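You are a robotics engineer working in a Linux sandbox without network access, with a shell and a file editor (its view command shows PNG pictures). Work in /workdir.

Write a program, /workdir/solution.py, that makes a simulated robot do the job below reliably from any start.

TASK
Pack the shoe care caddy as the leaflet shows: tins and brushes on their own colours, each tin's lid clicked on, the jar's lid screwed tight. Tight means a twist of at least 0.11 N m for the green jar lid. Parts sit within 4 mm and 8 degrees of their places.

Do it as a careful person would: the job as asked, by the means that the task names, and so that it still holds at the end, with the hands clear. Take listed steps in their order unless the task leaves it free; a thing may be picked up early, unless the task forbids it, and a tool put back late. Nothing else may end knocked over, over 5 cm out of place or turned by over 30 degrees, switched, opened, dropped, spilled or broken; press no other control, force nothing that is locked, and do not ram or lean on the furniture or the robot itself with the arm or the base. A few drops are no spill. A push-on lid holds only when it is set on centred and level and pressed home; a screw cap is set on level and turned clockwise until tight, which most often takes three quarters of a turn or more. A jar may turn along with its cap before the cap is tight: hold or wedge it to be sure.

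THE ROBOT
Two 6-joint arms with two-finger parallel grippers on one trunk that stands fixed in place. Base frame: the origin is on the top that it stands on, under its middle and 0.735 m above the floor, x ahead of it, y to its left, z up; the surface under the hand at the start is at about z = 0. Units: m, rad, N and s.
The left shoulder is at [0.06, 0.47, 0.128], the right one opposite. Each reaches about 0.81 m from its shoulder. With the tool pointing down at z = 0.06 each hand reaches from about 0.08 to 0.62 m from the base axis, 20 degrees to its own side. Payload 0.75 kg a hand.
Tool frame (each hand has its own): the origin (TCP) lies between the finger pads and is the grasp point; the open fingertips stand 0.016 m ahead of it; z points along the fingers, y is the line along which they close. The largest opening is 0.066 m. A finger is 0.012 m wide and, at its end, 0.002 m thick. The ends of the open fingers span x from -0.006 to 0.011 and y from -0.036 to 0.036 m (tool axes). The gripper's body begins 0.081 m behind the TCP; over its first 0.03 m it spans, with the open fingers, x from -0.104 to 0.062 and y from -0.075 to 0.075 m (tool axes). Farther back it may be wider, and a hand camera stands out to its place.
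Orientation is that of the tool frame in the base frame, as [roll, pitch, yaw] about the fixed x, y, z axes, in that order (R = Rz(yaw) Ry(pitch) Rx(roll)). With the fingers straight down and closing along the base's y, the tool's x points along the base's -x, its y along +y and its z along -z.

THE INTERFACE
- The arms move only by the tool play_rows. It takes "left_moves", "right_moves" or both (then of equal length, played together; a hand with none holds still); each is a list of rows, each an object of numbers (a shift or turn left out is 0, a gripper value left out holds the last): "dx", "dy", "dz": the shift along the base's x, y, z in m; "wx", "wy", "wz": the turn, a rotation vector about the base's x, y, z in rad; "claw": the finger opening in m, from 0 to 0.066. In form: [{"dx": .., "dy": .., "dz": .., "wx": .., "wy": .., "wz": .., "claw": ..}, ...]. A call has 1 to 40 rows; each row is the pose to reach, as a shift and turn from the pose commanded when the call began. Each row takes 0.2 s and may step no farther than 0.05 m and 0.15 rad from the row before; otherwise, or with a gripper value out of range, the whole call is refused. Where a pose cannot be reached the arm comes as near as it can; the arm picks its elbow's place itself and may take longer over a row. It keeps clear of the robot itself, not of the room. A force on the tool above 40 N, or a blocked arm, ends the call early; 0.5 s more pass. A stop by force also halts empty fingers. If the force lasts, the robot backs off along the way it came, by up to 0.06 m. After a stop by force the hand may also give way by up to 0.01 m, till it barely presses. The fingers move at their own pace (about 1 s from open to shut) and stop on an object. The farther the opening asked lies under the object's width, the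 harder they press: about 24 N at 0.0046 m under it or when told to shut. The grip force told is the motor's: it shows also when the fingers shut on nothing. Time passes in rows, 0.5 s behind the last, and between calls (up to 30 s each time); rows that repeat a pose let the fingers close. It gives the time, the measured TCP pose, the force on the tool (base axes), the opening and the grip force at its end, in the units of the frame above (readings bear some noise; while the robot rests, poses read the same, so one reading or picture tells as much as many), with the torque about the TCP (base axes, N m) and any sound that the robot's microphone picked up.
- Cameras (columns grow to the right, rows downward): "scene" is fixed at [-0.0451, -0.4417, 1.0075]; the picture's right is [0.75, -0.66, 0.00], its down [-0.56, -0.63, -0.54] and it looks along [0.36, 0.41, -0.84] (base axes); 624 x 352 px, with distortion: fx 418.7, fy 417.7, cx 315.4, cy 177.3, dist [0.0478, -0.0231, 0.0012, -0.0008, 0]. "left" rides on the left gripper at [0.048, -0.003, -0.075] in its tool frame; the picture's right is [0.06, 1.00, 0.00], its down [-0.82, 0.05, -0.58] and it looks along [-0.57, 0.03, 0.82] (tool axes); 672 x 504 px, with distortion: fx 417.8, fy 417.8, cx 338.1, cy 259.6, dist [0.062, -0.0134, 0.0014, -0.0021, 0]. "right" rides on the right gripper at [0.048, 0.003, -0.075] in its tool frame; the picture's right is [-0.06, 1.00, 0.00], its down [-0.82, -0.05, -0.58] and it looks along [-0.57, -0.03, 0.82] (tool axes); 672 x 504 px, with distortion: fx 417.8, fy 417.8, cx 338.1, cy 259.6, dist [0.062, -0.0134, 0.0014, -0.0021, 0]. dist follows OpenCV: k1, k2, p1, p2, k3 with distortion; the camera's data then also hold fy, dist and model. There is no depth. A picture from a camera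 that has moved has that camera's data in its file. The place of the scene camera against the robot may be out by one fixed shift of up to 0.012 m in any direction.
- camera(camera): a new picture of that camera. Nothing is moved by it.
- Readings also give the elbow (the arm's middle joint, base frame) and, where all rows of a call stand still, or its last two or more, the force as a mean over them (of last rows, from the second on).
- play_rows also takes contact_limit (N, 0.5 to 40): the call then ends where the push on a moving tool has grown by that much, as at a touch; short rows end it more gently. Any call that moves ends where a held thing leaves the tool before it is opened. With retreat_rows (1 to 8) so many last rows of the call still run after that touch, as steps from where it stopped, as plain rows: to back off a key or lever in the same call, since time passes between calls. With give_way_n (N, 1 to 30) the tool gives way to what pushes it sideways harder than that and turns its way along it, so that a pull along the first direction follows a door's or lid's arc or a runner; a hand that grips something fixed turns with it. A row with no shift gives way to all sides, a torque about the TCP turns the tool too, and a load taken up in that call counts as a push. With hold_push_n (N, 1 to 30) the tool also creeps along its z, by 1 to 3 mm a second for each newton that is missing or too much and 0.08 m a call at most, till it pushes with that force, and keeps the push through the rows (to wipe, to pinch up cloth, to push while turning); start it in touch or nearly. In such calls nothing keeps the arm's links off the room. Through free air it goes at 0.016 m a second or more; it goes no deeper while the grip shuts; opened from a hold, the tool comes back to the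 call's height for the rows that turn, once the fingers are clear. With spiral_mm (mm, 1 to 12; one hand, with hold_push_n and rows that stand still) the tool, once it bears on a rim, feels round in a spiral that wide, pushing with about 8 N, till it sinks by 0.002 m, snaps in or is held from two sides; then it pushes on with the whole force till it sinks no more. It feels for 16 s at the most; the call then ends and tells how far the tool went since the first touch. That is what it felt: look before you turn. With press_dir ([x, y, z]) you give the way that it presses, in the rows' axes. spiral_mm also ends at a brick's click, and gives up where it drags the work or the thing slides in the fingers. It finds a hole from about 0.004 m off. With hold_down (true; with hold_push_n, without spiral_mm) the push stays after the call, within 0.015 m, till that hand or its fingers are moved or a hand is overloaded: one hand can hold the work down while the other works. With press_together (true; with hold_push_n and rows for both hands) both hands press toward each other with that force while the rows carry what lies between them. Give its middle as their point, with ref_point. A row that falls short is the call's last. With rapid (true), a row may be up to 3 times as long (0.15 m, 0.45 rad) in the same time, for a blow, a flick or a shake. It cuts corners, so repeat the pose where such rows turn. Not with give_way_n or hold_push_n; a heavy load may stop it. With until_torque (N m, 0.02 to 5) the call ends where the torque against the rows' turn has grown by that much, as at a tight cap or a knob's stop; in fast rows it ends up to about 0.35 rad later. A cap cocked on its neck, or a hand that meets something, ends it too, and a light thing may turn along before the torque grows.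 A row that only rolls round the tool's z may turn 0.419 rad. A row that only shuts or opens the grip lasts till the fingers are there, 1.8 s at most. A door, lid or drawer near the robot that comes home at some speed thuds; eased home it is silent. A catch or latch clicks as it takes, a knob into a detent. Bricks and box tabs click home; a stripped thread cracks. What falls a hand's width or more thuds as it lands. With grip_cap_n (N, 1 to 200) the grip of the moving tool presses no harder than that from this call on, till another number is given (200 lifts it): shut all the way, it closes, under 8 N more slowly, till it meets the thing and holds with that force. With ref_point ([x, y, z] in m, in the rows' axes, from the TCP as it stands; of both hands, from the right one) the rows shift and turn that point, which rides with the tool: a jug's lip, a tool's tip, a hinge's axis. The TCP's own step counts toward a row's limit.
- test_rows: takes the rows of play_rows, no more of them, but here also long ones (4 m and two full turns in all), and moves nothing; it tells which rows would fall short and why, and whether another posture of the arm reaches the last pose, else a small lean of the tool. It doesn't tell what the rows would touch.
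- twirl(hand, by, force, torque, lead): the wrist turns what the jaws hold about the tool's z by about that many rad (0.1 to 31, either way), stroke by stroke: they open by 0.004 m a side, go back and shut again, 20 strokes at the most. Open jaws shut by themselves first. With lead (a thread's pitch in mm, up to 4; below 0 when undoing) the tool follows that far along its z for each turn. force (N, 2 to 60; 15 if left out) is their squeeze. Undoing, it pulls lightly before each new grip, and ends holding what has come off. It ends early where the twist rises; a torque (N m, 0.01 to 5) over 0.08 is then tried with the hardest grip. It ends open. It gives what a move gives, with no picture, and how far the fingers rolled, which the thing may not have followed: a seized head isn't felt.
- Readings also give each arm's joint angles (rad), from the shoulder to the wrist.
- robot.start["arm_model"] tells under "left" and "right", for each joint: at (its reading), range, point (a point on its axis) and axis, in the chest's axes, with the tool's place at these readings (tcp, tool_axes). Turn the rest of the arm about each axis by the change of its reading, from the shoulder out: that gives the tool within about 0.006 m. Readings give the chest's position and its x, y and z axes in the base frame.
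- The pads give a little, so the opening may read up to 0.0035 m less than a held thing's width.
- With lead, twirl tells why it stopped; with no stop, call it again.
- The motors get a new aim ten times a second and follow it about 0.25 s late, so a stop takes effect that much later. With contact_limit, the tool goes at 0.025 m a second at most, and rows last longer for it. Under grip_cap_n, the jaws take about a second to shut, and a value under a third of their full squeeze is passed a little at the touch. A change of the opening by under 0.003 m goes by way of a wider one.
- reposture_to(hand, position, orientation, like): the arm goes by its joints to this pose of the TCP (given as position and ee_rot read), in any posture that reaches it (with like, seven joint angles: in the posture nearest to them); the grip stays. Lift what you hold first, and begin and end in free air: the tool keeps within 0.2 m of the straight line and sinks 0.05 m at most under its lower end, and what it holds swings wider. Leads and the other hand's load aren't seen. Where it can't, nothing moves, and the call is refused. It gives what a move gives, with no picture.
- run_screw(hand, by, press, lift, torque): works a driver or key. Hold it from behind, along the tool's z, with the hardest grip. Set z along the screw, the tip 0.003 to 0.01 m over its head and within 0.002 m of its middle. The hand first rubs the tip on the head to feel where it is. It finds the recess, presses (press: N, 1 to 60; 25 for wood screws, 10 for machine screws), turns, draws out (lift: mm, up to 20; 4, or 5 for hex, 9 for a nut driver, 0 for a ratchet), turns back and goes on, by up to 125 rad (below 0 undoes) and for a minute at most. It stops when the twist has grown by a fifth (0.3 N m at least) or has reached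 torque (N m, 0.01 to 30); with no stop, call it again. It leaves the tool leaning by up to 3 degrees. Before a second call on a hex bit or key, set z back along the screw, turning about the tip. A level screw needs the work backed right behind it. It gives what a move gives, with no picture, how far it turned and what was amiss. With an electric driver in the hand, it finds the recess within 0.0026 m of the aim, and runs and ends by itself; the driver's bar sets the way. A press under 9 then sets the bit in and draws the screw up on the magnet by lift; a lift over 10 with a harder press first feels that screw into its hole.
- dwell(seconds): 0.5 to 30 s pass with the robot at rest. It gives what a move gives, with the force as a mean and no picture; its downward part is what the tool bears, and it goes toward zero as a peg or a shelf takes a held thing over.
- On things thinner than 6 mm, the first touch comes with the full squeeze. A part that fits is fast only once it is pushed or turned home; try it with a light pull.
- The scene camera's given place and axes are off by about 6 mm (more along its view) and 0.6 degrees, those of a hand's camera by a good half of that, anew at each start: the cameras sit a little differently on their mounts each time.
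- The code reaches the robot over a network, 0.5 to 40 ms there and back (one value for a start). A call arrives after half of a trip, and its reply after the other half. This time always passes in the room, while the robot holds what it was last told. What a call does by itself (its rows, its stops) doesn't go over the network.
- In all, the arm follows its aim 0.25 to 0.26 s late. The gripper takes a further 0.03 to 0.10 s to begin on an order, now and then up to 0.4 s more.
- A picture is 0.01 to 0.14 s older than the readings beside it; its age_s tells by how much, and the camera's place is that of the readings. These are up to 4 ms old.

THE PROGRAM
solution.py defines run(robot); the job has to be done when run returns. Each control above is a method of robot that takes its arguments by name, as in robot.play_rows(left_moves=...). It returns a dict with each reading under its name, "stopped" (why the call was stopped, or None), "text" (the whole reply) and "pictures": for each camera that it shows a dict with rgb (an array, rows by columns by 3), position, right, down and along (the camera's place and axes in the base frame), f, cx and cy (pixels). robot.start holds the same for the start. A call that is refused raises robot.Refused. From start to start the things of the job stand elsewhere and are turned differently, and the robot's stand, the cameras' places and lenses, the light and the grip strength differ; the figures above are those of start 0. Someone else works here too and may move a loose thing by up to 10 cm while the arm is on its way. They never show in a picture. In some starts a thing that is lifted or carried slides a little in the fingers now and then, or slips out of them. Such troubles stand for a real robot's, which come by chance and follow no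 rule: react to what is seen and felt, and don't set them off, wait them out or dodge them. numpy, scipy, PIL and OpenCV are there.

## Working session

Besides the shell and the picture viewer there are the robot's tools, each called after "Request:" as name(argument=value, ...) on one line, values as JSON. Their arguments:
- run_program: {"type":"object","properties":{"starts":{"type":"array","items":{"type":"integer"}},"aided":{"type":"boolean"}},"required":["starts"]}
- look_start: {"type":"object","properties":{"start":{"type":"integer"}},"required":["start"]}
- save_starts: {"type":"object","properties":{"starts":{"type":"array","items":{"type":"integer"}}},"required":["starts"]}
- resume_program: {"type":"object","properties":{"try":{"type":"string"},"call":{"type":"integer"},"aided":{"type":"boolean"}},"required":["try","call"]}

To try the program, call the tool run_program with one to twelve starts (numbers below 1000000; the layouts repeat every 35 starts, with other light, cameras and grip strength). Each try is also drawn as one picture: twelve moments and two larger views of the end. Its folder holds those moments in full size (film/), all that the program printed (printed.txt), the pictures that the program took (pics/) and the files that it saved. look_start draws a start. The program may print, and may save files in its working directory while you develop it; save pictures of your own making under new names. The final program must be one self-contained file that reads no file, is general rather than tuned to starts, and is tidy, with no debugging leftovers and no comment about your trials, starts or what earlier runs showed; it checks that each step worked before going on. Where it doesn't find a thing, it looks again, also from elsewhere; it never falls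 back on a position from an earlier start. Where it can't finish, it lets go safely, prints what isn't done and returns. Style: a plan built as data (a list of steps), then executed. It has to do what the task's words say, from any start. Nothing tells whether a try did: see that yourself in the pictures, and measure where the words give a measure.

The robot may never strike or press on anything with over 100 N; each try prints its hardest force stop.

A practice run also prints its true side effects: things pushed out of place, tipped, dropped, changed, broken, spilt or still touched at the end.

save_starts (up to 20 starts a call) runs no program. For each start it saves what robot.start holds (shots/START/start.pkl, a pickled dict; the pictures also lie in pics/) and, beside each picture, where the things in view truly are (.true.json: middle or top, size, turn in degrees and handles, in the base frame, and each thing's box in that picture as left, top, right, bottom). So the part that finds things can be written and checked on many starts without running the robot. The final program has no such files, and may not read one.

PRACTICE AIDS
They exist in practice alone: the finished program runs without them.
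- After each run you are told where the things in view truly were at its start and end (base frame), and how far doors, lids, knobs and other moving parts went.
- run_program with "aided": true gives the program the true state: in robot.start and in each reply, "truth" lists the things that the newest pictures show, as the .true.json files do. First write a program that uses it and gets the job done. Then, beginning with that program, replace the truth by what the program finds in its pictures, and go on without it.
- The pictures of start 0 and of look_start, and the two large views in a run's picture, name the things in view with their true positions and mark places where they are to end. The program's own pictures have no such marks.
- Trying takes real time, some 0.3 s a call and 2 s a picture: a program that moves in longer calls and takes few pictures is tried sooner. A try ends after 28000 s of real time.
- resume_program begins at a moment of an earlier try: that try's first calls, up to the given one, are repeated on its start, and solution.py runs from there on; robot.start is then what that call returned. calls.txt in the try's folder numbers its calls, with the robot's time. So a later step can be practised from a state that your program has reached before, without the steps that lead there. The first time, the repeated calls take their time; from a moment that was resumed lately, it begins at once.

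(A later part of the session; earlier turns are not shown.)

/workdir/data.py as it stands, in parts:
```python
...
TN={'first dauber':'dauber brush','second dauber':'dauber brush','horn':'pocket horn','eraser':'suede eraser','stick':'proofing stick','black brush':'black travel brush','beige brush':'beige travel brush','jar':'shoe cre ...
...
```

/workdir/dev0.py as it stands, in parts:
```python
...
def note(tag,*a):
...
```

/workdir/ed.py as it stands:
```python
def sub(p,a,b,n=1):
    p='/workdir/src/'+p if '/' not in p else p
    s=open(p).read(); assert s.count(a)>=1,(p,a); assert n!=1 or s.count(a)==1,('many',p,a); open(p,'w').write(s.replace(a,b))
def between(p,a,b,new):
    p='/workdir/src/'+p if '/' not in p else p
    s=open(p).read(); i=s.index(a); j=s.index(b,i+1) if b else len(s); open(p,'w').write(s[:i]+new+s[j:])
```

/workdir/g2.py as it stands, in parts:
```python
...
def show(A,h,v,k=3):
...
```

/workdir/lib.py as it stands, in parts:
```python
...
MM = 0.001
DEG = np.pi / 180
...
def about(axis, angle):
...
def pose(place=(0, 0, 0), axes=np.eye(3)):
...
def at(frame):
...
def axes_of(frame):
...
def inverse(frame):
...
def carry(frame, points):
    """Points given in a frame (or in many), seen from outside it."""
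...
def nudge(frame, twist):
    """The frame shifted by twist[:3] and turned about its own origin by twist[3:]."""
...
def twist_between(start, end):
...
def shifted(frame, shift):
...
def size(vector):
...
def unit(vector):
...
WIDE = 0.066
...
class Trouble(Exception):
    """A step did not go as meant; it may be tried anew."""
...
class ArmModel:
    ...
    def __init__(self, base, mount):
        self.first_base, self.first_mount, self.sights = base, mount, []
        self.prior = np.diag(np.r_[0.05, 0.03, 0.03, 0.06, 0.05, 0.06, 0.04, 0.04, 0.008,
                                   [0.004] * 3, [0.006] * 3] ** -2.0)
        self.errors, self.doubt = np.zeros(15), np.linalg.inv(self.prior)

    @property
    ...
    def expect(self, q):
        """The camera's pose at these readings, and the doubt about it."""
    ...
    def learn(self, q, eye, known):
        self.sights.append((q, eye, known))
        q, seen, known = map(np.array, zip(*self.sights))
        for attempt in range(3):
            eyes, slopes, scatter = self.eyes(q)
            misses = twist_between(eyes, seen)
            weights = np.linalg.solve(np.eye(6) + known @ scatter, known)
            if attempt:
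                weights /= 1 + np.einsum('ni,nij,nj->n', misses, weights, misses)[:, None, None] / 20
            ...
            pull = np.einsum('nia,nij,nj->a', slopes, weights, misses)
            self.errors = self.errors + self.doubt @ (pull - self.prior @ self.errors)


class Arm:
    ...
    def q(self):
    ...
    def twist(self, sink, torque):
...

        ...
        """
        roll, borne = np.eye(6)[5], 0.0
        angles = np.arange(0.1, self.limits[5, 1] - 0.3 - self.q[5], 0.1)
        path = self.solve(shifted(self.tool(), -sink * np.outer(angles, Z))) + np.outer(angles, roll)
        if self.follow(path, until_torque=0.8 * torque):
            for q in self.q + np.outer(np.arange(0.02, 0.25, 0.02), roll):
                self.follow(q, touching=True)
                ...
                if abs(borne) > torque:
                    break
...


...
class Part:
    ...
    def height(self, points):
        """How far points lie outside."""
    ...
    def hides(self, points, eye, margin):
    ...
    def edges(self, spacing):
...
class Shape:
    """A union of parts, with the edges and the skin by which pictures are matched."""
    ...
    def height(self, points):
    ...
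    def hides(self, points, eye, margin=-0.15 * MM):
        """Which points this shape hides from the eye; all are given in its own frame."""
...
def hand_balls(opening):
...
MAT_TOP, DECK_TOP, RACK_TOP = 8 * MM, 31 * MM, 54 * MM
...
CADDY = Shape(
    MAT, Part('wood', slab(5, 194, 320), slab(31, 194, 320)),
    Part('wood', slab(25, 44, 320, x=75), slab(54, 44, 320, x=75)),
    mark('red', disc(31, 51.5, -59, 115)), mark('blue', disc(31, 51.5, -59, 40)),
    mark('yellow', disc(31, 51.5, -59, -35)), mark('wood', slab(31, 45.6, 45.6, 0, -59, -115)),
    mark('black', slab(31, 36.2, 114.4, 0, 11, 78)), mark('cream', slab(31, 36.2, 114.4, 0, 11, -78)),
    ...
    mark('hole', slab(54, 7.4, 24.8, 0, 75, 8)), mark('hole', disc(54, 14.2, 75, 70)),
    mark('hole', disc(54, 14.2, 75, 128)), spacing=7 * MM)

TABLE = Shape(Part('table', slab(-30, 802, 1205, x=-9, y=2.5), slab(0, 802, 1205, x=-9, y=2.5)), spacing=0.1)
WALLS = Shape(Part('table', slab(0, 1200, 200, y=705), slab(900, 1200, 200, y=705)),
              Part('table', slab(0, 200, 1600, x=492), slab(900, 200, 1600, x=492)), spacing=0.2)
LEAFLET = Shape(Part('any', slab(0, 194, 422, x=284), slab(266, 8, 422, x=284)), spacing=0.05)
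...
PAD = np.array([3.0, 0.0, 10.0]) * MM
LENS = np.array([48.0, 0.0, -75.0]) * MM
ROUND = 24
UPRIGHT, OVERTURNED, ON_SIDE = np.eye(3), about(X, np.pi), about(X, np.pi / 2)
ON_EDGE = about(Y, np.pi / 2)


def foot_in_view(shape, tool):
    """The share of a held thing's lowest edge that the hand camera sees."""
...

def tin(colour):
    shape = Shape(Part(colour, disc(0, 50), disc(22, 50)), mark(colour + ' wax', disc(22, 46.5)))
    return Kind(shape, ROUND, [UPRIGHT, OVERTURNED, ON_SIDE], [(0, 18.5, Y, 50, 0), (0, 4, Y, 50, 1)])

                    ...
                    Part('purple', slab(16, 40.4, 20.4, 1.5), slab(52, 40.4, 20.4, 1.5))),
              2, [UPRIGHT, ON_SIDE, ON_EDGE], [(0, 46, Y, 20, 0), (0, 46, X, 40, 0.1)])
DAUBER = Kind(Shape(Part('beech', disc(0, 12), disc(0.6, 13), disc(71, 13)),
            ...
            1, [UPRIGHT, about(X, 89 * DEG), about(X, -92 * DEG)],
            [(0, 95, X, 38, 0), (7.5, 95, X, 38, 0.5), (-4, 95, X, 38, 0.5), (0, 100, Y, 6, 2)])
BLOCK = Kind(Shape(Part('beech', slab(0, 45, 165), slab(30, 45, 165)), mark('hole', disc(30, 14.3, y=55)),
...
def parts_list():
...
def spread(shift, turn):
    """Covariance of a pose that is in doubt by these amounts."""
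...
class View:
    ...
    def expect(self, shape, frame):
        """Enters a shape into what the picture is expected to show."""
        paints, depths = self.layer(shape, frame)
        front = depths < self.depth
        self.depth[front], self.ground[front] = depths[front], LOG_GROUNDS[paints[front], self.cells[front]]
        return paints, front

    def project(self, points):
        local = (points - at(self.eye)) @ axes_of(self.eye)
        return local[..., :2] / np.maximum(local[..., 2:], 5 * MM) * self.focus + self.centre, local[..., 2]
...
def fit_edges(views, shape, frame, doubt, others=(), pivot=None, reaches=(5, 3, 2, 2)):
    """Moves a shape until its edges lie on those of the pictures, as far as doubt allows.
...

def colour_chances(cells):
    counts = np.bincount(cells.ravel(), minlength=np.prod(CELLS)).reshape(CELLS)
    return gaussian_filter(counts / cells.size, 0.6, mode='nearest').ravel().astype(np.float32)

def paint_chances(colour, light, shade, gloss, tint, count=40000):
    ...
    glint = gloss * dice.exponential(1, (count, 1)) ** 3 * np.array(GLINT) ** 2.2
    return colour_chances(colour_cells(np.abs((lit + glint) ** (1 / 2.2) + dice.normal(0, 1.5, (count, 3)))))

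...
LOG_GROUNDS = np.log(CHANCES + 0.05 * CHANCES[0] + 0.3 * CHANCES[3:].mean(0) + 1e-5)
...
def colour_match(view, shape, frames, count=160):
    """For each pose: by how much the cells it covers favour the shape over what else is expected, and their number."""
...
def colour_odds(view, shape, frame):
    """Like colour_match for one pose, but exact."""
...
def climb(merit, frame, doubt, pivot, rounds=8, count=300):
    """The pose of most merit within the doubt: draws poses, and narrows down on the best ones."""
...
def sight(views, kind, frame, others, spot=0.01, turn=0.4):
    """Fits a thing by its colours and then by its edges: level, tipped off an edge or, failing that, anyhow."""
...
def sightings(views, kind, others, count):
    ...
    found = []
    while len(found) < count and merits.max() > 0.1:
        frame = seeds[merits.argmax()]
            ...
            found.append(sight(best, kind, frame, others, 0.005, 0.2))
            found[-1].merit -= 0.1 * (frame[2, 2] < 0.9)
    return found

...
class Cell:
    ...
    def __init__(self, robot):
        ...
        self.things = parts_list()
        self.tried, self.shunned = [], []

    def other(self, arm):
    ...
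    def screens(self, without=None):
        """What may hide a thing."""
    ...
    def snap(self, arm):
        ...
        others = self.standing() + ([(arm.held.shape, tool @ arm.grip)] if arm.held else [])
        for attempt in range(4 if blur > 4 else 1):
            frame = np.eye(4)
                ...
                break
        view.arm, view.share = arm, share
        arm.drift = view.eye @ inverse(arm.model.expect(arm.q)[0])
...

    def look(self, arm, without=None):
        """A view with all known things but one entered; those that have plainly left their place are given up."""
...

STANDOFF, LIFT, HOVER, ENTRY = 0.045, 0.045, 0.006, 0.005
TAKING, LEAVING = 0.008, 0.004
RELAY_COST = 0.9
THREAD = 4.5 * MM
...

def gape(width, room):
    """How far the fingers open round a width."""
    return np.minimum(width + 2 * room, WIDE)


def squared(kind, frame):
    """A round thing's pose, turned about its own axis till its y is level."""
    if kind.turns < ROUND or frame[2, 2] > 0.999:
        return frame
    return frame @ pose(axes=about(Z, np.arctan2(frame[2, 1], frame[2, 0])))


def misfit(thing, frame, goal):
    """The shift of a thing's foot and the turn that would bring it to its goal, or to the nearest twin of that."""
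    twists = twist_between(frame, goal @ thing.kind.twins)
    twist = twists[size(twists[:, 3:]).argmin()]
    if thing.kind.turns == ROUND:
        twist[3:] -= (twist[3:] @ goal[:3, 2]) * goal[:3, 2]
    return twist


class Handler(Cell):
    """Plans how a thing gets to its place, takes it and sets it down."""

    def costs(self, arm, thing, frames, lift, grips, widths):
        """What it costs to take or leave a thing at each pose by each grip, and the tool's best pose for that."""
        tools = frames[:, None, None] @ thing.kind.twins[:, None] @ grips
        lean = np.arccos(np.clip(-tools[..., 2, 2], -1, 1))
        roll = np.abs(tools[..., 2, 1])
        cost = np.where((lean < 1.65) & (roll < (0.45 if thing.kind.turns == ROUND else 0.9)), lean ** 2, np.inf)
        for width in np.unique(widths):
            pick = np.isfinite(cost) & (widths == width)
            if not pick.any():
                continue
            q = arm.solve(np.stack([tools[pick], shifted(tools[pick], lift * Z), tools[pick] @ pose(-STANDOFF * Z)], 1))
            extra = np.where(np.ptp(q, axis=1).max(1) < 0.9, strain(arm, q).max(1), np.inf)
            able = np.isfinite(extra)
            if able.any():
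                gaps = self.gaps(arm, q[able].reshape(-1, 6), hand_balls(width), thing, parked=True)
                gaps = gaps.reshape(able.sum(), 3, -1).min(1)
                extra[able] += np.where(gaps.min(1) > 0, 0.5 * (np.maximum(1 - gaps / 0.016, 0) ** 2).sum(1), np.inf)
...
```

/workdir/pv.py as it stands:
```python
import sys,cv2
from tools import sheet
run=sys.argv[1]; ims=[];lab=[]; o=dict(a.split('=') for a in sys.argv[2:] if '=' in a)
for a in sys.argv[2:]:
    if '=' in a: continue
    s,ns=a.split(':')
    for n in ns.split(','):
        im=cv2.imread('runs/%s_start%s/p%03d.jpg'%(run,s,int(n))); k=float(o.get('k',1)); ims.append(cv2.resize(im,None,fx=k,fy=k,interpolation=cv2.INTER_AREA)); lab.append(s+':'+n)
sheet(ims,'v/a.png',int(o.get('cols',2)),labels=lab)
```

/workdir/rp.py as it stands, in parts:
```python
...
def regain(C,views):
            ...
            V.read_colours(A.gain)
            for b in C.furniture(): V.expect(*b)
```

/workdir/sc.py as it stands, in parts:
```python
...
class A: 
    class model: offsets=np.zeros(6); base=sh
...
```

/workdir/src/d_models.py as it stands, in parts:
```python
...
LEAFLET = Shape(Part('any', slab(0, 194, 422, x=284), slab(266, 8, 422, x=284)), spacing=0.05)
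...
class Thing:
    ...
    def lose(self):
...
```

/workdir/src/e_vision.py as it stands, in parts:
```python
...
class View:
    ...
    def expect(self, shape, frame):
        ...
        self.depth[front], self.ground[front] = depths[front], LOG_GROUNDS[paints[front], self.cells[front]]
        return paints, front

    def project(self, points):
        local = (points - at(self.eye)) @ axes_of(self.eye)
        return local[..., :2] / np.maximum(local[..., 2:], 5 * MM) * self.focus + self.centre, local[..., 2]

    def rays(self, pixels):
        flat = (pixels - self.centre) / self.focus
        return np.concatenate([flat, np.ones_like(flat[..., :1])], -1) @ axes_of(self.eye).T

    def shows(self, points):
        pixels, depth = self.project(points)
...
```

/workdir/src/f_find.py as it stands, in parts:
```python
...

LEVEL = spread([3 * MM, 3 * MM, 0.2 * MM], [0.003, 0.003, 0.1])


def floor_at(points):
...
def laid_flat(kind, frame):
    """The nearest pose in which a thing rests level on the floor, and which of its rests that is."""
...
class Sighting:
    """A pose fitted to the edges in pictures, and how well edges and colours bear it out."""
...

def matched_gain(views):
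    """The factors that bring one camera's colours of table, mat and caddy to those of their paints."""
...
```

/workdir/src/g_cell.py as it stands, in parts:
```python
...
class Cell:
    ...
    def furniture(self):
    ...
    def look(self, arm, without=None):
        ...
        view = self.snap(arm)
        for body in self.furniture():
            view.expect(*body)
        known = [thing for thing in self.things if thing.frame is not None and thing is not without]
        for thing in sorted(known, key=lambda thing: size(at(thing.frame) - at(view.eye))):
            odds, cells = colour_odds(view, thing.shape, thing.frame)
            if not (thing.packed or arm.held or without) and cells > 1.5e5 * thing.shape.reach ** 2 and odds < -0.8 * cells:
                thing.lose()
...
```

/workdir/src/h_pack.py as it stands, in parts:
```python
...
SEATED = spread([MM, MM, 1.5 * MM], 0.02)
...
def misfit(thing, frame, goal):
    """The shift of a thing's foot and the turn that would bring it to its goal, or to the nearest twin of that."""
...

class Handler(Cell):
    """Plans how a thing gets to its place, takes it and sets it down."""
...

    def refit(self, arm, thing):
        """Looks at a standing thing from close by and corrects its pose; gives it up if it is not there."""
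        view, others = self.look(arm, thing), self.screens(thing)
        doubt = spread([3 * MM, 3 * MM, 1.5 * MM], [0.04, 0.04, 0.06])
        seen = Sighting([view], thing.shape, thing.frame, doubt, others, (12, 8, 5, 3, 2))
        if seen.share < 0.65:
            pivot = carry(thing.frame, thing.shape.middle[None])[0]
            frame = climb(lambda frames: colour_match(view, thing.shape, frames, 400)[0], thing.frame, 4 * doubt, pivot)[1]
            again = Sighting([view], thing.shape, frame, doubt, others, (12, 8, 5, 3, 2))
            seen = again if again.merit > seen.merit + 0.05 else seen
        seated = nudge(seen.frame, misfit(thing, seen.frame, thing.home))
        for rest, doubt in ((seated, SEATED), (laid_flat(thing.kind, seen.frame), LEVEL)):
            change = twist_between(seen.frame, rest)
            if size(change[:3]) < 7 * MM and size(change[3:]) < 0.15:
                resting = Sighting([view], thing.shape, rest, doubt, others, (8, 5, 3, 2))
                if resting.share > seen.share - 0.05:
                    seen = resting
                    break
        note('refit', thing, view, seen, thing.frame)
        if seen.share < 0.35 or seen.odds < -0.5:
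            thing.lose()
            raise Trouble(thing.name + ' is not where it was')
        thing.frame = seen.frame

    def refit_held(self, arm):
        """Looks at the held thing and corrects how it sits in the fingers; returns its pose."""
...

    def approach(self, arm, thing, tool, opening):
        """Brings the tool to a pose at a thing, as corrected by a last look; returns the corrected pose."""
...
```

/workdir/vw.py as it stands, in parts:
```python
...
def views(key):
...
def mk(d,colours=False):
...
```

View /workdir/v/a.png

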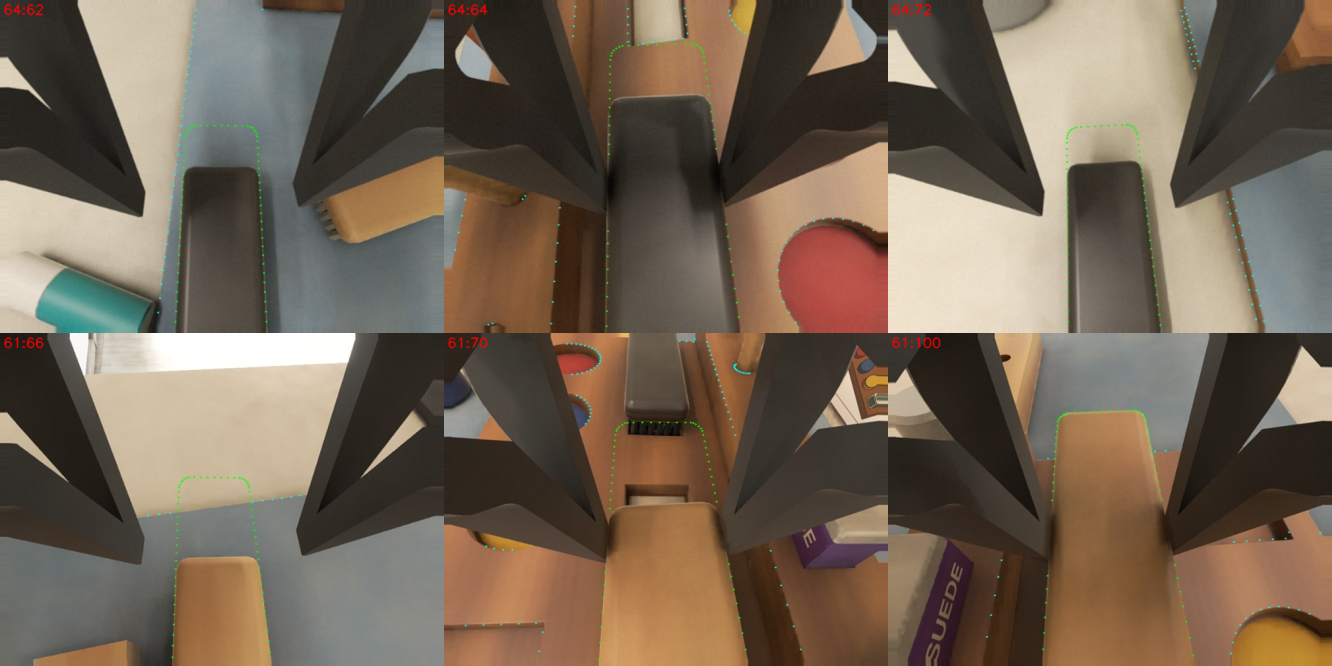

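```bash
cd /workdir && cp -r src bak/c8a && cat > e1.py <<'E'
from ed import *
# ---- arm model
sub('b_arm.py','''        self.errors, self.doubt = np.zeros(15), np.linalg.inv(self.prior)
''','''        self.errors, self.settled, self.doubt = np.zeros(15), np.zeros(15), np.linalg.inv(self.prior)
''')
sub('b_arm.py','''(pull - self.prior @ self.errors)
''','''(pull - self.prior @ (self.errors - self.settled))

    def loosen(self):
        """Allows for the caddy having slid and turned a little since the last sight of it."""
        slides = np.zeros((3, 15))
        slides[:, 6:9], slides[2, 0] = [0.4 * MM * X, 0.4 * MM * Y, 0.002 * np.cross(Z, self.base)], 0.002
        self.settled, self.sights, self.doubt = self.errors, [], self.doubt + slides.T @ slides
        self.prior = np.linalg.inv(self.doubt)
''')
sub('b_arm.py','self.limits[5, 1] - 0.3 - self.q[5]','self.limits[5, 1] - 0.45 - self.q[5]')
sub('b_arm.py','np.arange(0.02, 0.25, 0.02)','np.arange(0.025, 0.41, 0.025)')
# ---- models
sub('d_models.py','''spacing=7 * MM)

TABLE''','''spacing=7 * MM)
BARE_CADDY = Shape(*CADDY.parts[1:], spacing=4 * MM)
BARE_CADDY.edges = BARE_CADDY.edges[BARE_CADDY.edges[:, 2] > MAT_TOP + MM]

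TABLE''')
sub('d_models.py','''ROUND = 24
''','''ROUND = 24
STANDOFF, TAKING, LEAVING = 0.045, 0.008, 0.004
''')
sub('h_pack.py','''STANDOFF, LIFT, HOVER, ENTRY = 0.045, 0.045, 0.006, 0.005
TAKING, LEAVING = 0.008, 0.004
''','''LIFT, HOVER, ENTRY = 0.045, 0.006, 0.005
''')
between('d_models.py','def foot_in_view','def tin(colour)','''def gape(width, room):
    """How far the fingers open round a width."""
    return np.minimum(width + 2 * room, WIDE)


def foot_in_view(shape, tool):
    """The share of a held thing's lowest edge that the hand camera sees, and not end on."""
    foot, eye = shape.edges[shape.edges[:, 2] < 1.6 * MM, :3], carry(tool, LENS[None])[0]
    rays = carry(inverse(tool), foot) - LENS
    shown = np.abs(np.arctan2(-rays[:, 0], rays[:, 2]) - 34 * DEG) < 27 * DEG
    return (shown & ~shape.hides(foot, eye) & (size(unit(eye - foot)[:, :2]) > 5 * DEG)).mean()


def hand_fits(shape, tool, width):
    """Whether the hand can shut on a thing at this pose, and back off it with the fingers a little open."""
    def room(opening, backs):
        hand = hand_balls(opening)
        return (shape.height(carry(tool @ pose(-np.outer(backs, Z)), hand[:, :3])) - hand[:, 3]).min()

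    return room(width + 2 * MM, [0]) > -0.6 * MM and room(gape(width, LEAVING), np.arange(0, STANDOFF, 5 * MM)) > 2 * MM


def flipped(axis, height):
    """Half a turn about an axis through a point so many mm up a thing."""
    return shifted(pose(axes=about(axis, np.pi)) @ pose(-height * MM * Z), height * MM * Z)


class Kind:
    """A sort of thing: its shape, how many turns about its z leave it the same, how it can lie and be held.

    A pinch is a point in it (y and z), the axis along which the fingers close, the width there (mm) and a cost.
    Let go at the tilt of `topple`, it tips onto its foot. Turned by `flip`, it looks much the same.
    """

    def __init__(self, shape, turns, rests, pinches, topple=None, flip=None, pad=PAD):
        self.shape, self.turns, self.rests, self.topple, self.flip = shape, turns, np.array(rests), topple, flip
        self.twins = pose(axes=about(Z, np.arange(turns) * 2 * np.pi / turns))
        self.lows = (self.rests[:, None] @ axes_of(self.twins))[:, :, 2].reshape(-1, 3)
        grips = []
        for y, z, closing, width, cost in pinches:
            ahead = -Y if closing[2] else -Z
            for side in (closing, -closing)[:1 + (turns % 2 or closing is Z)]:
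                for pitch in np.arange(-180, 180, 15) * DEG:
                    axes = about(side, pitch) @ np.stack([np.cross(side, ahead), side, ahead], 1)
                    tool = pose(np.array([0, y, z]) * MM - axes @ pad, axes)
                    outward = axes[:, 2] @ unit(np.array([0, y, z]) * MM - shape.middle)
                    if outward < 0.1 and hand_fits(shape, tool, width * MM):
                        grips.append((tool, width * MM, cost + (foot_in_view(shape, tool) < 0.1) * (z / 50) ** 2))
        self.grips, self.widths, self.costs = map(np.array, zip(*grips))


''')
between('h_pack.py','def gape','def squared','')
sub('d_models.py','''[(0, 18.5, Y, 50, 0), (0, 4, Y, 50, 1)])''','''[(0, 18.5, Y, 50, 0), (0, 4, Y, 50, 1)],
                flip=flipped(X, 11))''')
sub('d_models.py','''(0, 46, X, 40, 0.1)])''','''(0, 46, X, 40, 0.1)], flip=flipped(X, 34))''')
sub('d_models.py','''(0, 100, Y, 6, 2)])''','''(0, 100, Y, 6, 2)], flip=flipped(Z, 0))''')
# ---- vision
sub('e_vision.py','''        self.depth[front], self.ground[front] = depths[front], LOG_GROUNDS[paints[front], self.cells[front]]
        return''','''        self.depth[front], self.ground[front] = depths[front], LOG_GROUNDS[paints[front], self.cells[front]]
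        if shape is TABLE:
            common = colour_chances(self.cells[front & self.usable], self.usable.sum())
            self.ground[front] = np.log(np.exp(self.ground[front]) + 0.7 * common[self.cells[front]])
        return''')
sub('e_vision.py','''"""Enters a shape into what the picture is expected to show."""''','''"""Enters a shape into what the picture is expected to show. The table may have any colour that is common on it."""''')
sub('e_vision.py','def colour_chances(cells):','def colour_chances(cells, total):')
sub('e_vision.py','counts / cells.size','counts / total')
sub('e_vision.py','dice.normal(0, 1.5, (count, 3)))))','dice.normal(0, 1.5, (count, 3)))), count)')
sub('f_find.py','''    while len(found) < count and merits.max() > 0.1:''','''    while sum(1 if sighting.share > 0.2 else 0.3 for sighting in found) < count and merits.max() > 0.1:''')
sub('f_find.py','''            found[-1].merit -= 0.1 * (frame[2, 2] < 0.9)
    return found''','''    if found and kind.flip is not None:
        best = max(found, key=lambda sighting: sighting.merit)
        found.append(sight(best.views, kind, best.frame @ kind.flip, others, 0.003, 0.1))
    for sighting in found:
        sighting.merit -= 0.1 * (sighting.frame[2, 2] < 0.9)
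    return found''')
# ---- cell
sub('g_cell.py','''        self.tried, self.shunned = [], []
''','''        self.tried, self.shunned, self.landmark = [], [], CADDY
''')
between('g_cell.py','''        for attempt in range(4 if blur''','''        view.arm, view.share''','''        coarse = blur > 4 and self.landmark is CADDY
        for attempt in range(4 if coarse else 1):
            frame = np.eye(4)
            if coarse:
                frame = climb(lambda frames: colour_match(view, CADDY, frames, 1500)[0], frame, doubt * (1 + attempt),
                              at(expected), 12, 200)[1]
            frame, known, share = fit_edges([view], self.landmark, frame, 2 * doubt + spread(0.4 * MM, 0.002), others,
                                            at(expected), (12, 8, 8, 5, 3, 2, 2)[blur < 2:])
            if share > (0.75 if coarse else 0.6):
                view.eye = inverse(frame) @ expected
                arm.model.learn(arm.q, view.eye, known)
                break
''')
sub('g_cell.py','''    def look(self, arm''','''    def touched(self):
        """A touch may slide the caddy on its mat, so from now on the mat is no guide to it."""
        self.landmark = BARE_CADDY
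        for arm in self.arms:
            arm.model.loosen()

    def look(self, arm''')
E
python3 e1.py && ./build.sh && python3 - <<'E'
import time; t=time.time()
from lib import *
P=parts_list(); print(time.time()-t)
for th in P[1:11]+P[11:12]:
    k=th.kind; print(th.name,len(k.grips),end=' ')
    if th.name in('first dauber','horn'): print([(int(round(carry(g,PAD[None])[0,2]*1e3)),int(round(np.degrees(np.arctan2(-g[2,0],-g[2,2])))),round(c,1)) for g,c in zip(k.grips,k.costs.tolist())][:32])
    else: print()
E
mkdir -p /tmp/old && cat bak/c8a/*.py > /tmp/old/oldlib.py && cd /tmp/old && python3 -c "
from oldlib import *
print([(t.name,len(t.kind.grips)) for t in parts_list()[:12]])"
```

```text
1.9351086616516113
first dauber 21 [(52, 90, 1.1), (52, 75, 1.1), (52, 60, 1.1), (52, 45, 1.1), (52, -45, 0.0), (52, -60, 0.0), (52, -75, 0.0), (52, -90, 0.0), (97, 90, 3.9), (97, 75, 3.9), (97, 60, 3.9), (97, 45, 3.9), (97, 30, 3.9), (97, 15, 3.9), (97, 0, 0.1), (97, -15, 3.9), (97, -30, 3.9), (97, -45, 0.1), (97, -60, 0.1), (97, -75, 0.1), (97, -90, 0.1)]
second dauber 21 
horn 102 [(95, 90, 3.6), (95, 75, 3.6), (95, 60, 3.6), (95, 45, 3.6), (95, 30, 3.6), (95, 15, 3.6), (95, 0, 0.0), (95, -15, 0.0), (95, -30, 3.6), (95, -45, 0.0), (95, -60, 0.0), (95, -75, 0.0), (95, -90, 0.0), (95, 90, 3.6), (95, 75, 3.6), (95, 60, 3.6), (95, 45, 3.6), (95, 30, 3.6), (95, 15, 3.6), (95, 0, 0.0), (95, -15, 0.0), (95, -30, 3.6), (95, -45, 0.0), (95, -60, 0.0), (95, -75, 0.0), (95, -90, 0.0), (95, 105, 4.1), (95, 90, 4.1), (95, 75, 4.1), (95, 60, 4.1), (95, 45, 4.1), (95, 30, 4.1)]
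eraser 26 
stick 13 
black brush 52 
beige brush 52 
jar 42 
jar lid 13 
red tin 26 
red lid 26 
[('block', 16), ('first dauber', 24), ('second dauber', 24), ('horn', 102), ('eraser', 26), ('stick', 13), ('black brush', 52), ('beige brush', 52), ('jar', 72), ('jar lid', 13), ('red tin', 26), ('red lid', 26)]
```

```bash
cd /workdir && cat > e1.py <<'E'
from ed import *
sub('d_models.py','np.arange(0, STANDOFF, 5 * MM)','np.arange(5 * MM, STANDOFF, 5 * MM)')
sub('f_find.py','''def matched_gain''','''def follow_up(view, shape, frame, doubt, wide, others, pivot):
    """Fits a thing in a close view near where it was; if that leaves doubt, wherever its colours are."""
    tries = [Sighting([view], shape, frame, doubt, others, CLOSE, pivot)]
    if tries[0].share < 0.85:
        frame = climb(lambda frames: colour_match(view, shape, frames, 500)[0], frame, wide, pivot, 10)[1]
        tries.append(Sighting([view], shape, frame, doubt, others, CLOSE, pivot))
        tries[1].merit -= 0.05
    return max(tries, key=lambda sighting: sighting.merit)


def matched_gain''')
sub('f_find.py','''0.003, 0.1])
''','''0.003, 0.1])
CLOSE = (14, 10, 7, 5, 3, 2)
''')
between('h_pack.py','''    def refit(self, arm, thing):''','''    def approach(''','''    def refit(self, arm, thing):
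        """Looks at a standing thing from close by and corrects its pose; gives it up if it is not there."""
        view, others = self.look(arm, thing), self.screens(thing)
        seen = resting(view, thing, others)
        note('refit', thing, view, seen, thing.frame)
        if seen.share < 0.35 or seen.share < 0.7 and seen.odds < -0.5:
            thing.lose()
        else:
            thing.frame = seen.frame

    def refit_held(self, arm):
        """Looks at the held thing and corrects how it sits in the fingers; returns its pose."""
        thing = arm.held
        if not arm.gripping:
            raise Trouble(thing.name + ' is not in the fingers')
        view, tool = self.look(arm), arm.tool()
        axes, slide = np.kron(np.eye(2), axes_of(tool)), max(6 * MM, 0.2 * thing.shape.reach)
        doubt, wide = (axes @ spread([shift, 0.5 * MM, shift], [0.02, turn, 0.02]) @ axes.T
                       for shift, turn in ((2 * MM, 0.08), (slide, 0.25)))
        seen = follow_up(view, thing.shape, tool @ arm.grip, doubt, wide, self.screens(), carry(tool, PAD[None])[0])
        note('held', thing, view, seen, tool @ arm.grip)
        arm.grip = inverse(tool) @ seen.frame
        return seen.frame

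''')
sub('h_pack.py','''class Handler(Cell):''','''def resting(view, thing, others):
    """Fits a standing thing in a close view. Where that fits as well, it is taken to sit at home or to rest level."""
    shape, frame = thing.shape, thing.frame
    free = follow_up(view, shape, frame, spread([3 * MM, 3 * MM, 1.5 * MM], [0.04, 0.04, 0.06]),
                     spread([0.012, 0.012, 0.002], [0.06, 0.06, 0.15]), others, carry(frame, shape.middle[None])[0])
    miss, change = misfit(thing, free.frame, thing.home), twist_between(frame, free.frame)
    if size(miss[:3]) < 0.018 and size(miss[3:]) < 0.3:
        rests = [(nudge(free.frame, miss), SEATED)]
    else:
        rests = [(frame, LEVEL), (nudge(frame, change * [1, 1, 0, 0, 0, 1]), LEVEL), (laid_flat(thing.kind, free.frame), LEVEL)]
    free.merit -= 0.07
    return max([Sighting([view], shape, *rest, others, CLOSE[2:]) for rest in rests] + [free],
               key=lambda sighting: sighting.merit)


class Handler(Cell):''')
E
python3 e1.py && ./build.sh && cat > r1.py <<'E'
from vw import *
from data import TN
import time
by={t.name:t for t in parts_list()}
def err(d,th,F):
    mid=carry(F,th.shape.middle[None])[0]; c=[t for t in d['truth'] or [] if t['name']==TN[th.name]]
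    if not c: return np.nan,np.nan
    t=min(c,key=lambda t:size(np.array(t['centre'])-d['off']-mid))
    return size(mid-np.array(t['centre'])+d['off'])*1e3,abs(np.arccos(F[2,2].clip(-1,1))/DEG-t['tilt'])
def prep(d):
    V=mk(d,True); oth=[(by[a].shape,F) for a,F in d['others']]
    for b in oth: V.expect(*b)
    return V,[(LEAFLET,np.eye(4)),(CADDY,pose(-.5*MM*Z))]+oth
if __name__=='__main__':
  run=sys.argv[1]; res=[]; t0=time.time()
  for s in sys.argv[2:]:
    for n,d in views(run+':'+s).items():
        if d['tag']!='refit': continue
        th=by[d['name']]; th.frame=d['before']; V,oth=prep(d); g=resting(V,th,oth)
        a,b=err(d,th,d['frame']),err(d,th,g.frame); res.append(a+b); lost=g.share<.35 or g.share<.7 and g.odds<-.5
        if (max(a[0],b[0])>3 or max(a[1],b[1])>4 or lost) and not (lost and b[0]>25): print(s,n,d['name'],'before %.0f/%.0f old %.0f/%.0f new %.0f/%.0f'%(err(d,th,d['before'])+a+b),'sh %.2f od %.1f'%(g.share,g.odds),'LOST' if lost else '')
  print(len(res),np.nanpercentile(res,[50,75,90],axis=0),(time.time()-t0)/len(res))
E
export OMP_NUM_THREADS=1; (python3 r1.py 021 35 36 37 40 42 >/tmp/a.txt 2>&1 & python3 r1.py 021 47 51 56 61 64 >/tmp/b.txt 2>&1; wait); cat /tmp/a.txt /tmp/b.txt
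```

```text
35 17 second dauber before 2/7 old 8/2 new 2/1 sh 0.83 od 2.3 
35 24 second dauber before 24/3 old 7/0 new 14/2 sh 0.41 od 2.4 
35 25 second dauber before 18/3 old 16/3 new 1/0 sh 0.69 od 2.7 
35 111 beige brush before 19/28 old 7/21 new 10/16 sh 0.47 od 1.0 
35 169 yellow lid before 88/15 old 86/15 new 23/15 sh 0.30 od 0.7 LOST
36 45 eraser before 10/10 old 9/11 new 11/10 sh 0.48 od 1.0 
37 60 red tin before 66/0 old 32/0 new 0/0 sh 0.87 od 2.0 
37 122 jar lid before 1/0 old 2/1 new 1/4 sh 0.71 od 2.3 
40 15 second dauber before 0/0 old 4/1 new 4/1 sh 0.88 od 1.9 
40 21 horn before 4/1 old 3/1 new 4/1 sh 0.81 od 2.7 
40 63 red tin before 0/0 old 3/9 new 1/0 sh 0.67 od 0.3 
40 103 blue lid before 0/1 old 7/0 new 2/1 sh 0.68 od 1.5 
40 139 blue lid before 1/0 old 7/0 new 1/0 sh 0.74 od 1.4 
40 140 blue lid before 7/0 old 7/0 new 6/0 sh 0.97 od 1.5 
40 149 blue lid before 1/0 old 6/0 new 0/1 sh 0.68 od 1.8 
42 5 first dauber before 29/0 old 12/2 new 24/4 sh 0.26 od 1.1 LOST
42 17 second dauber before 22/0 old 5/1 new 22/0 sh 0.36 od 0.4 
42 18 second dauber before 268/1 old 296/9 new 308/7 sh 0.63 od -0.3 
205 [[0.8 0.3 0.8 0.3]
 [1.4 0.9 1.2 0.8]
 [4.4 1.9 2.3 1.5]] 0.11904970959919255
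47 25 second dauber before 28/0 old 16/5 new 32/0 sh 0.42 od 1.1 
47 75 red tin before 2/0 old 3/0 new 3/0 sh 0.80 od 0.6 
47 93 red lid before 1/0 old 4/1 new 4/1 sh 0.99 od 1.4 
47 139 jar lid before 1/0 old 1/1 new 1/4 sh 0.71 od 2.5 
51 5 first dauber before 28/1 old 16/2 new 23/7 sh 0.33 od 1.3 LOST
51 32 eraser before 0/0 old 4/0 new 3/0 sh 0.88 od 0.5 
51 175 jar lid before 1/0 old 1/5 new 1/5 sh 0.72 od 2.5 
56 17 second dauber before 25/1 old 9/0 new 15/1 sh 0.45 od 2.4 
56 113 black brush before 4/8 old 3/11 new 1/0 sh 0.97 od 0.7 
56 114 black brush before 3/11 old 2/11 new 1/0 sh 0.95 od 0.4 
56 152 black brush before 4/9 old 5/8 new 6/8 sh 0.90 od 0.6 
56 215 yellow lid before 11/3 old 6/6 new 2/2 sh 0.74 od 0.0 
56 257 jar lid before 1/0 old 3/1 new 3/3 sh 0.65 od 2.6 
61 2 first dauber before 4/3 old 4/0 new 4/0 sh 0.69 od 1.3 
61 65 beige brush before 53/0 old 47/4 new 0/0 sh 0.93 od 2.8 
61 66 beige brush before 47/4 old 47/0 new 1/0 sh 0.99 od 2.9 
61 98 beige brush before 15/2 old 2/0 new 32/7 sh 0.43 od 0.1 
64 42 horn before 48/60 old 43/39 new 25/5 sh 0.36 od 1.8 
64 60 stick before 8/0 old 4/9 new 1/0 sh 0.87 od 1.6 
64 61 black brush before 55/0 old 24/0 new 19/0 sh 0.39 od 1.6 
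64 62 black brush before 24/0 old 24/0 new 25/0 sh 0.65 od 1.9 
64 72 black brush before 23/0 old 23/0 new 1/0 sh 0.99 od 0.7 
64 73 black brush before 23/0 old 20/0 new 0/0 sh 1.00 od -0.2 
64 99 black brush before 20/1 old 22/0 new 22/0 sh 0.85 od 0.9 
64 100 black brush before 22/0 old 22/0 new 22/0 sh 0.71 od 0.5 
64 105 black brush before 20/1 old 20/0 new 20/1 sh 0.80 od 0.2 
64 106 black brush before 20/0 old 18/0 new 18/0 sh 0.78 od 0.1 
64 172 blue lid before 1/0 old 7/0 new 1/2 sh 0.80 od 1.3 
64 173 blue lid before 5/0 old 5/0 new 5/2 sh 0.95 od 1.6 
64 180 blue lid before 2/0 old 5/0 new 1/2 sh 0.71 od 1.5 
64 215 jar lid before 2/3 old 2/13 new 1/1 sh 0.74 od 2.5 
64 218 jar lid before 0/3 old 2/1 new 1/5 sh 0.74 od 2.5 
273 [[0.9 0.3 0.9 0.3]
 [1.6 0.8 1.4 0.7]
 [5.  1.8 2.7 1.6]] 0.11417611614688412
```

```bash
cd /workdir && python3 pv.py 021 64:99,100,105,173 40:140 61:98 42:17 35:111 56:152 cols=3 k=0.66
```

```text
(no output)
```

View /workdir/v/a.png

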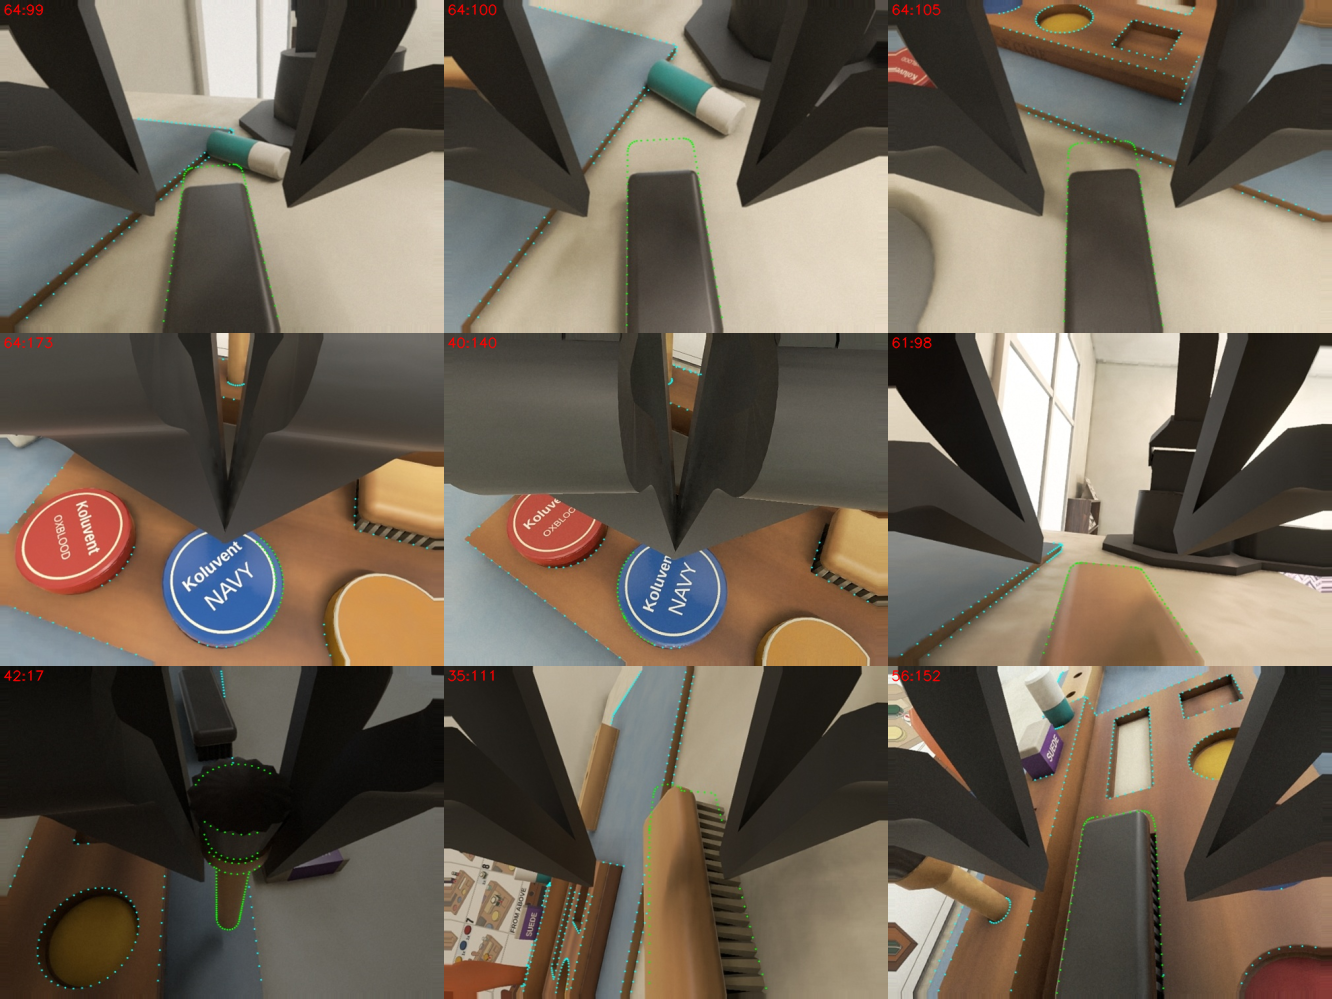

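```bash
cd /workdir && cat > e1.py <<'E'
from ed import *
sub('e_vision.py','''        if shape is TABLE:
            common = colour_chances(self.cells[front & self.usable], self.usable.sum())
            self.ground[front] = np.log(np.exp(self.ground[front]) + 0.7 * common[self.cells[front]])
        return paints, front
''','''        return paints, front

    def furnish(self, bodies, searching):
        """Enters the furniture. In a search, the table may also have any colour that is common on it, as from a sheen."""
        table = np.zeros(self.cells.shape, bool)
        for shape, frame in bodies:
            table[self.expect(shape, frame)[1]] = shape is TABLE
        if searching:
            common = colour_chances(self.cells[table & self.usable], self.usable.sum())
            self.ground[table] = np.log(np.exp(self.ground[table]) + 0.7 * common[self.cells[table]])
''')
sub('e_vision.py',''' The table may have any colour that is common on it."""''','"""')
sub('g_cell.py','''        for body in self.furniture():
            view.expect(*body)
        known''','''        searching = not (arm.held or without)
        view.furnish(self.furniture(), searching)
        known''')
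sub('g_cell.py','''if not (thing.packed or arm.held or without) and cells''','''if searching and not thing.packed and cells''')
sub('g_cell.py','''                for body in self.furniture():
                    view.expect(*body)
''','''                view.furnish(self.furniture(), True)
''')
sub('f_find.py','share < 0.85:','share < 0.92:')
sub('/workdir/rp.py',"for b in C.furniture(): V.expect(*b)","V.furnish(C.furniture(),True)")
sub('/workdir/f11.py',"for b in C.furniture(): V.expect(*b)","V.furnish(C.furniture(),True)")
E
python3 e1.py && ./build.sh && export OMP_NUM_THREADS=1; (python3 r1.py 021 35 36 37 40 42 >/tmp/a.txt 2>&1 & python3 r1.py 021 47 51 56 61 64 >/tmp/b.txt 2>&1; wait); cat /tmp/a.txt /tmp/b.txt | grep -v dauber
```

```text
35 111 beige brush before 19/28 old 7/21 new 24/20 sh 0.39 od 1.8 
35 169 yellow lid before 88/15 old 86/15 new 24/15 sh 0.28 od 1.0 LOST
36 45 eraser before 10/10 old 9/11 new 11/10 sh 0.48 od 2.1 
37 60 red tin before 66/0 old 32/0 new 0/0 sh 0.87 od 2.0 
37 122 jar lid before 1/0 old 2/1 new 1/4 sh 0.71 od 2.3 
40 21 horn before 4/1 old 3/1 new 4/1 sh 0.81 od 2.7 
40 63 red tin before 0/0 old 3/9 new 1/0 sh 0.67 od 2.1 
40 103 blue lid before 0/1 old 7/0 new 2/1 sh 0.68 od 1.5 
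40 139 blue lid before 1/0 old 7/0 new 1/0 sh 0.74 od 1.4 
40 140 blue lid before 7/0 old 7/0 new 6/0 sh 0.97 od 1.5 
40 149 blue lid before 1/0 old 6/0 new 0/1 sh 0.68 od 1.8 
205 [[0.8 0.3 0.8 0.3]
 [1.4 0.9 1.2 0.8]
 [4.4 1.9 2.3 1.5]] 0.14047329135057401
47 75 red tin before 2/0 old 3/0 new 3/0 sh 0.80 od 1.9 
47 93 red lid before 1/0 old 4/1 new 4/1 sh 0.99 od 1.4 
47 139 jar lid before 1/0 old 1/1 new 1/4 sh 0.71 od 2.5 
51 32 eraser before 0/0 old 4/0 new 3/0 sh 0.88 od 1.1 
51 175 jar lid before 1/0 old 1/5 new 1/5 sh 0.72 od 2.5 
56 113 black brush before 4/8 old 3/11 new 1/0 sh 0.97 od 0.7 
56 114 black brush before 3/11 old 2/11 new 1/0 sh 0.95 od 0.4 
56 152 black brush before 4/9 old 5/8 new 6/8 sh 0.90 od 0.6 
56 215 yellow lid before 11/3 old 6/6 new 2/2 sh 0.72 od 2.6 
56 257 jar lid before 1/0 old 3/1 new 3/3 sh 0.65 od 2.6 
61 65 beige brush before 53/0 old 47/4 new 0/0 sh 0.93 od 2.8 
61 66 beige brush before 47/4 old 47/0 new 1/0 sh 0.99 od 2.9 
64 42 horn before 48/60 old 43/39 new 13/6 sh 0.38 od 2.7 
64 60 stick before 8/0 old 4/9 new 1/0 sh 0.81 od 2.4 
64 61 black brush before 55/0 old 24/0 new 19/0 sh 0.39 od 1.6 
64 62 black brush before 24/0 old 24/0 new 25/0 sh 0.65 od 1.9 
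64 72 black brush before 23/0 old 23/0 new 23/0 sh 0.76 od 1.5 
64 73 black brush before 23/0 old 20/0 new 21/0 sh 0.74 od 2.0 
64 99 black brush before 20/1 old 22/0 new 22/0 sh 0.85 od 2.4 
64 100 black brush before 22/0 old 22/0 new 22/0 sh 0.71 od 1.9 
64 105 black brush before 20/1 old 20/0 new 20/1 sh 0.80 od 1.9 
64 106 black brush before 20/0 old 18/0 new 18/0 sh 0.78 od 2.1 
64 172 blue lid before 1/0 old 7/0 new 1/2 sh 0.80 od 1.3 
64 173 blue lid before 5/0 old 5/0 new 5/2 sh 0.95 od 1.6 
64 180 blue lid before 2/0 old 5/0 new 1/2 sh 0.71 od 1.5 
64 215 jar lid before 2/3 old 2/13 new 1/1 sh 0.74 od 2.5 
64 218 jar lid before 0/3 old 2/1 new 1/5 sh 0.74 od 2.5 
273 [[0.9 0.3 0.9 0.3]
 [1.6 0.8 1.4 0.8]
 [5.  1.8 3.1 1.6]] 0.14401715317051925
```

```bash
cd /workdir && cat > r2.py <<'E'
from r1 import *
D=views('021:64')
for n in (100,62):
    d=D[n]; th=by[d['name']]; V,oth=prep(d); F=d['before']
    fr=F@pose(np.outer(np.arange(-40,41,8),X)*MM); print(colour_match(V,th.shape,fr,500).round(),[round(colour_odds(V,th.shape,f)[0]) for f in fr])
    piv=carry(F,th.shape.middle[None])[0]
    m,G=climb(lambda fs:colour_match(V,th.shape,fs,500)[0],F,spread([0.012,0.012,0.002],[0.06,0.06,0.15]),piv,10); print(m,twist_between(F,G)*1e3,F[:3,0])
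E
python3 r2.py
```

```text
[[ 9266. 12604. 15679. 17700. 21306. 21420. 19784. 19935. 19852. 19447. 16554.]
 [ 8746.  9447. 10232.  9360. 10053.  9590.  8853.  7969.  7640.  7426.  6509.]] [8745, 11449, 14218, 15358, 16039, 16781, 17575, 18449, 19116, 17727, 16132]
24307.593332049015 [ -3.6   4.8   6.1 227.4 157.1 -57.2] [-0.5  0.9 -0. ]
[[ 6877. 11349. 14710. 17985. 21117. 21304. 19719. 21614. 21556. 21568. 17355.]
 [ 9880. 10442. 11049. 10353. 11053. 10113.  8705.  8254.  7766.  7639.  6340.]] [5870, 9450, 13186, 14942, 15918, 16930, 18033, 19205, 20368, 19027, 17613]
26311.877887280854 [  -0.    -4.3    2.6 -267.7  -20.   -83.1] [ 0.1 -1.  -0. ]
```

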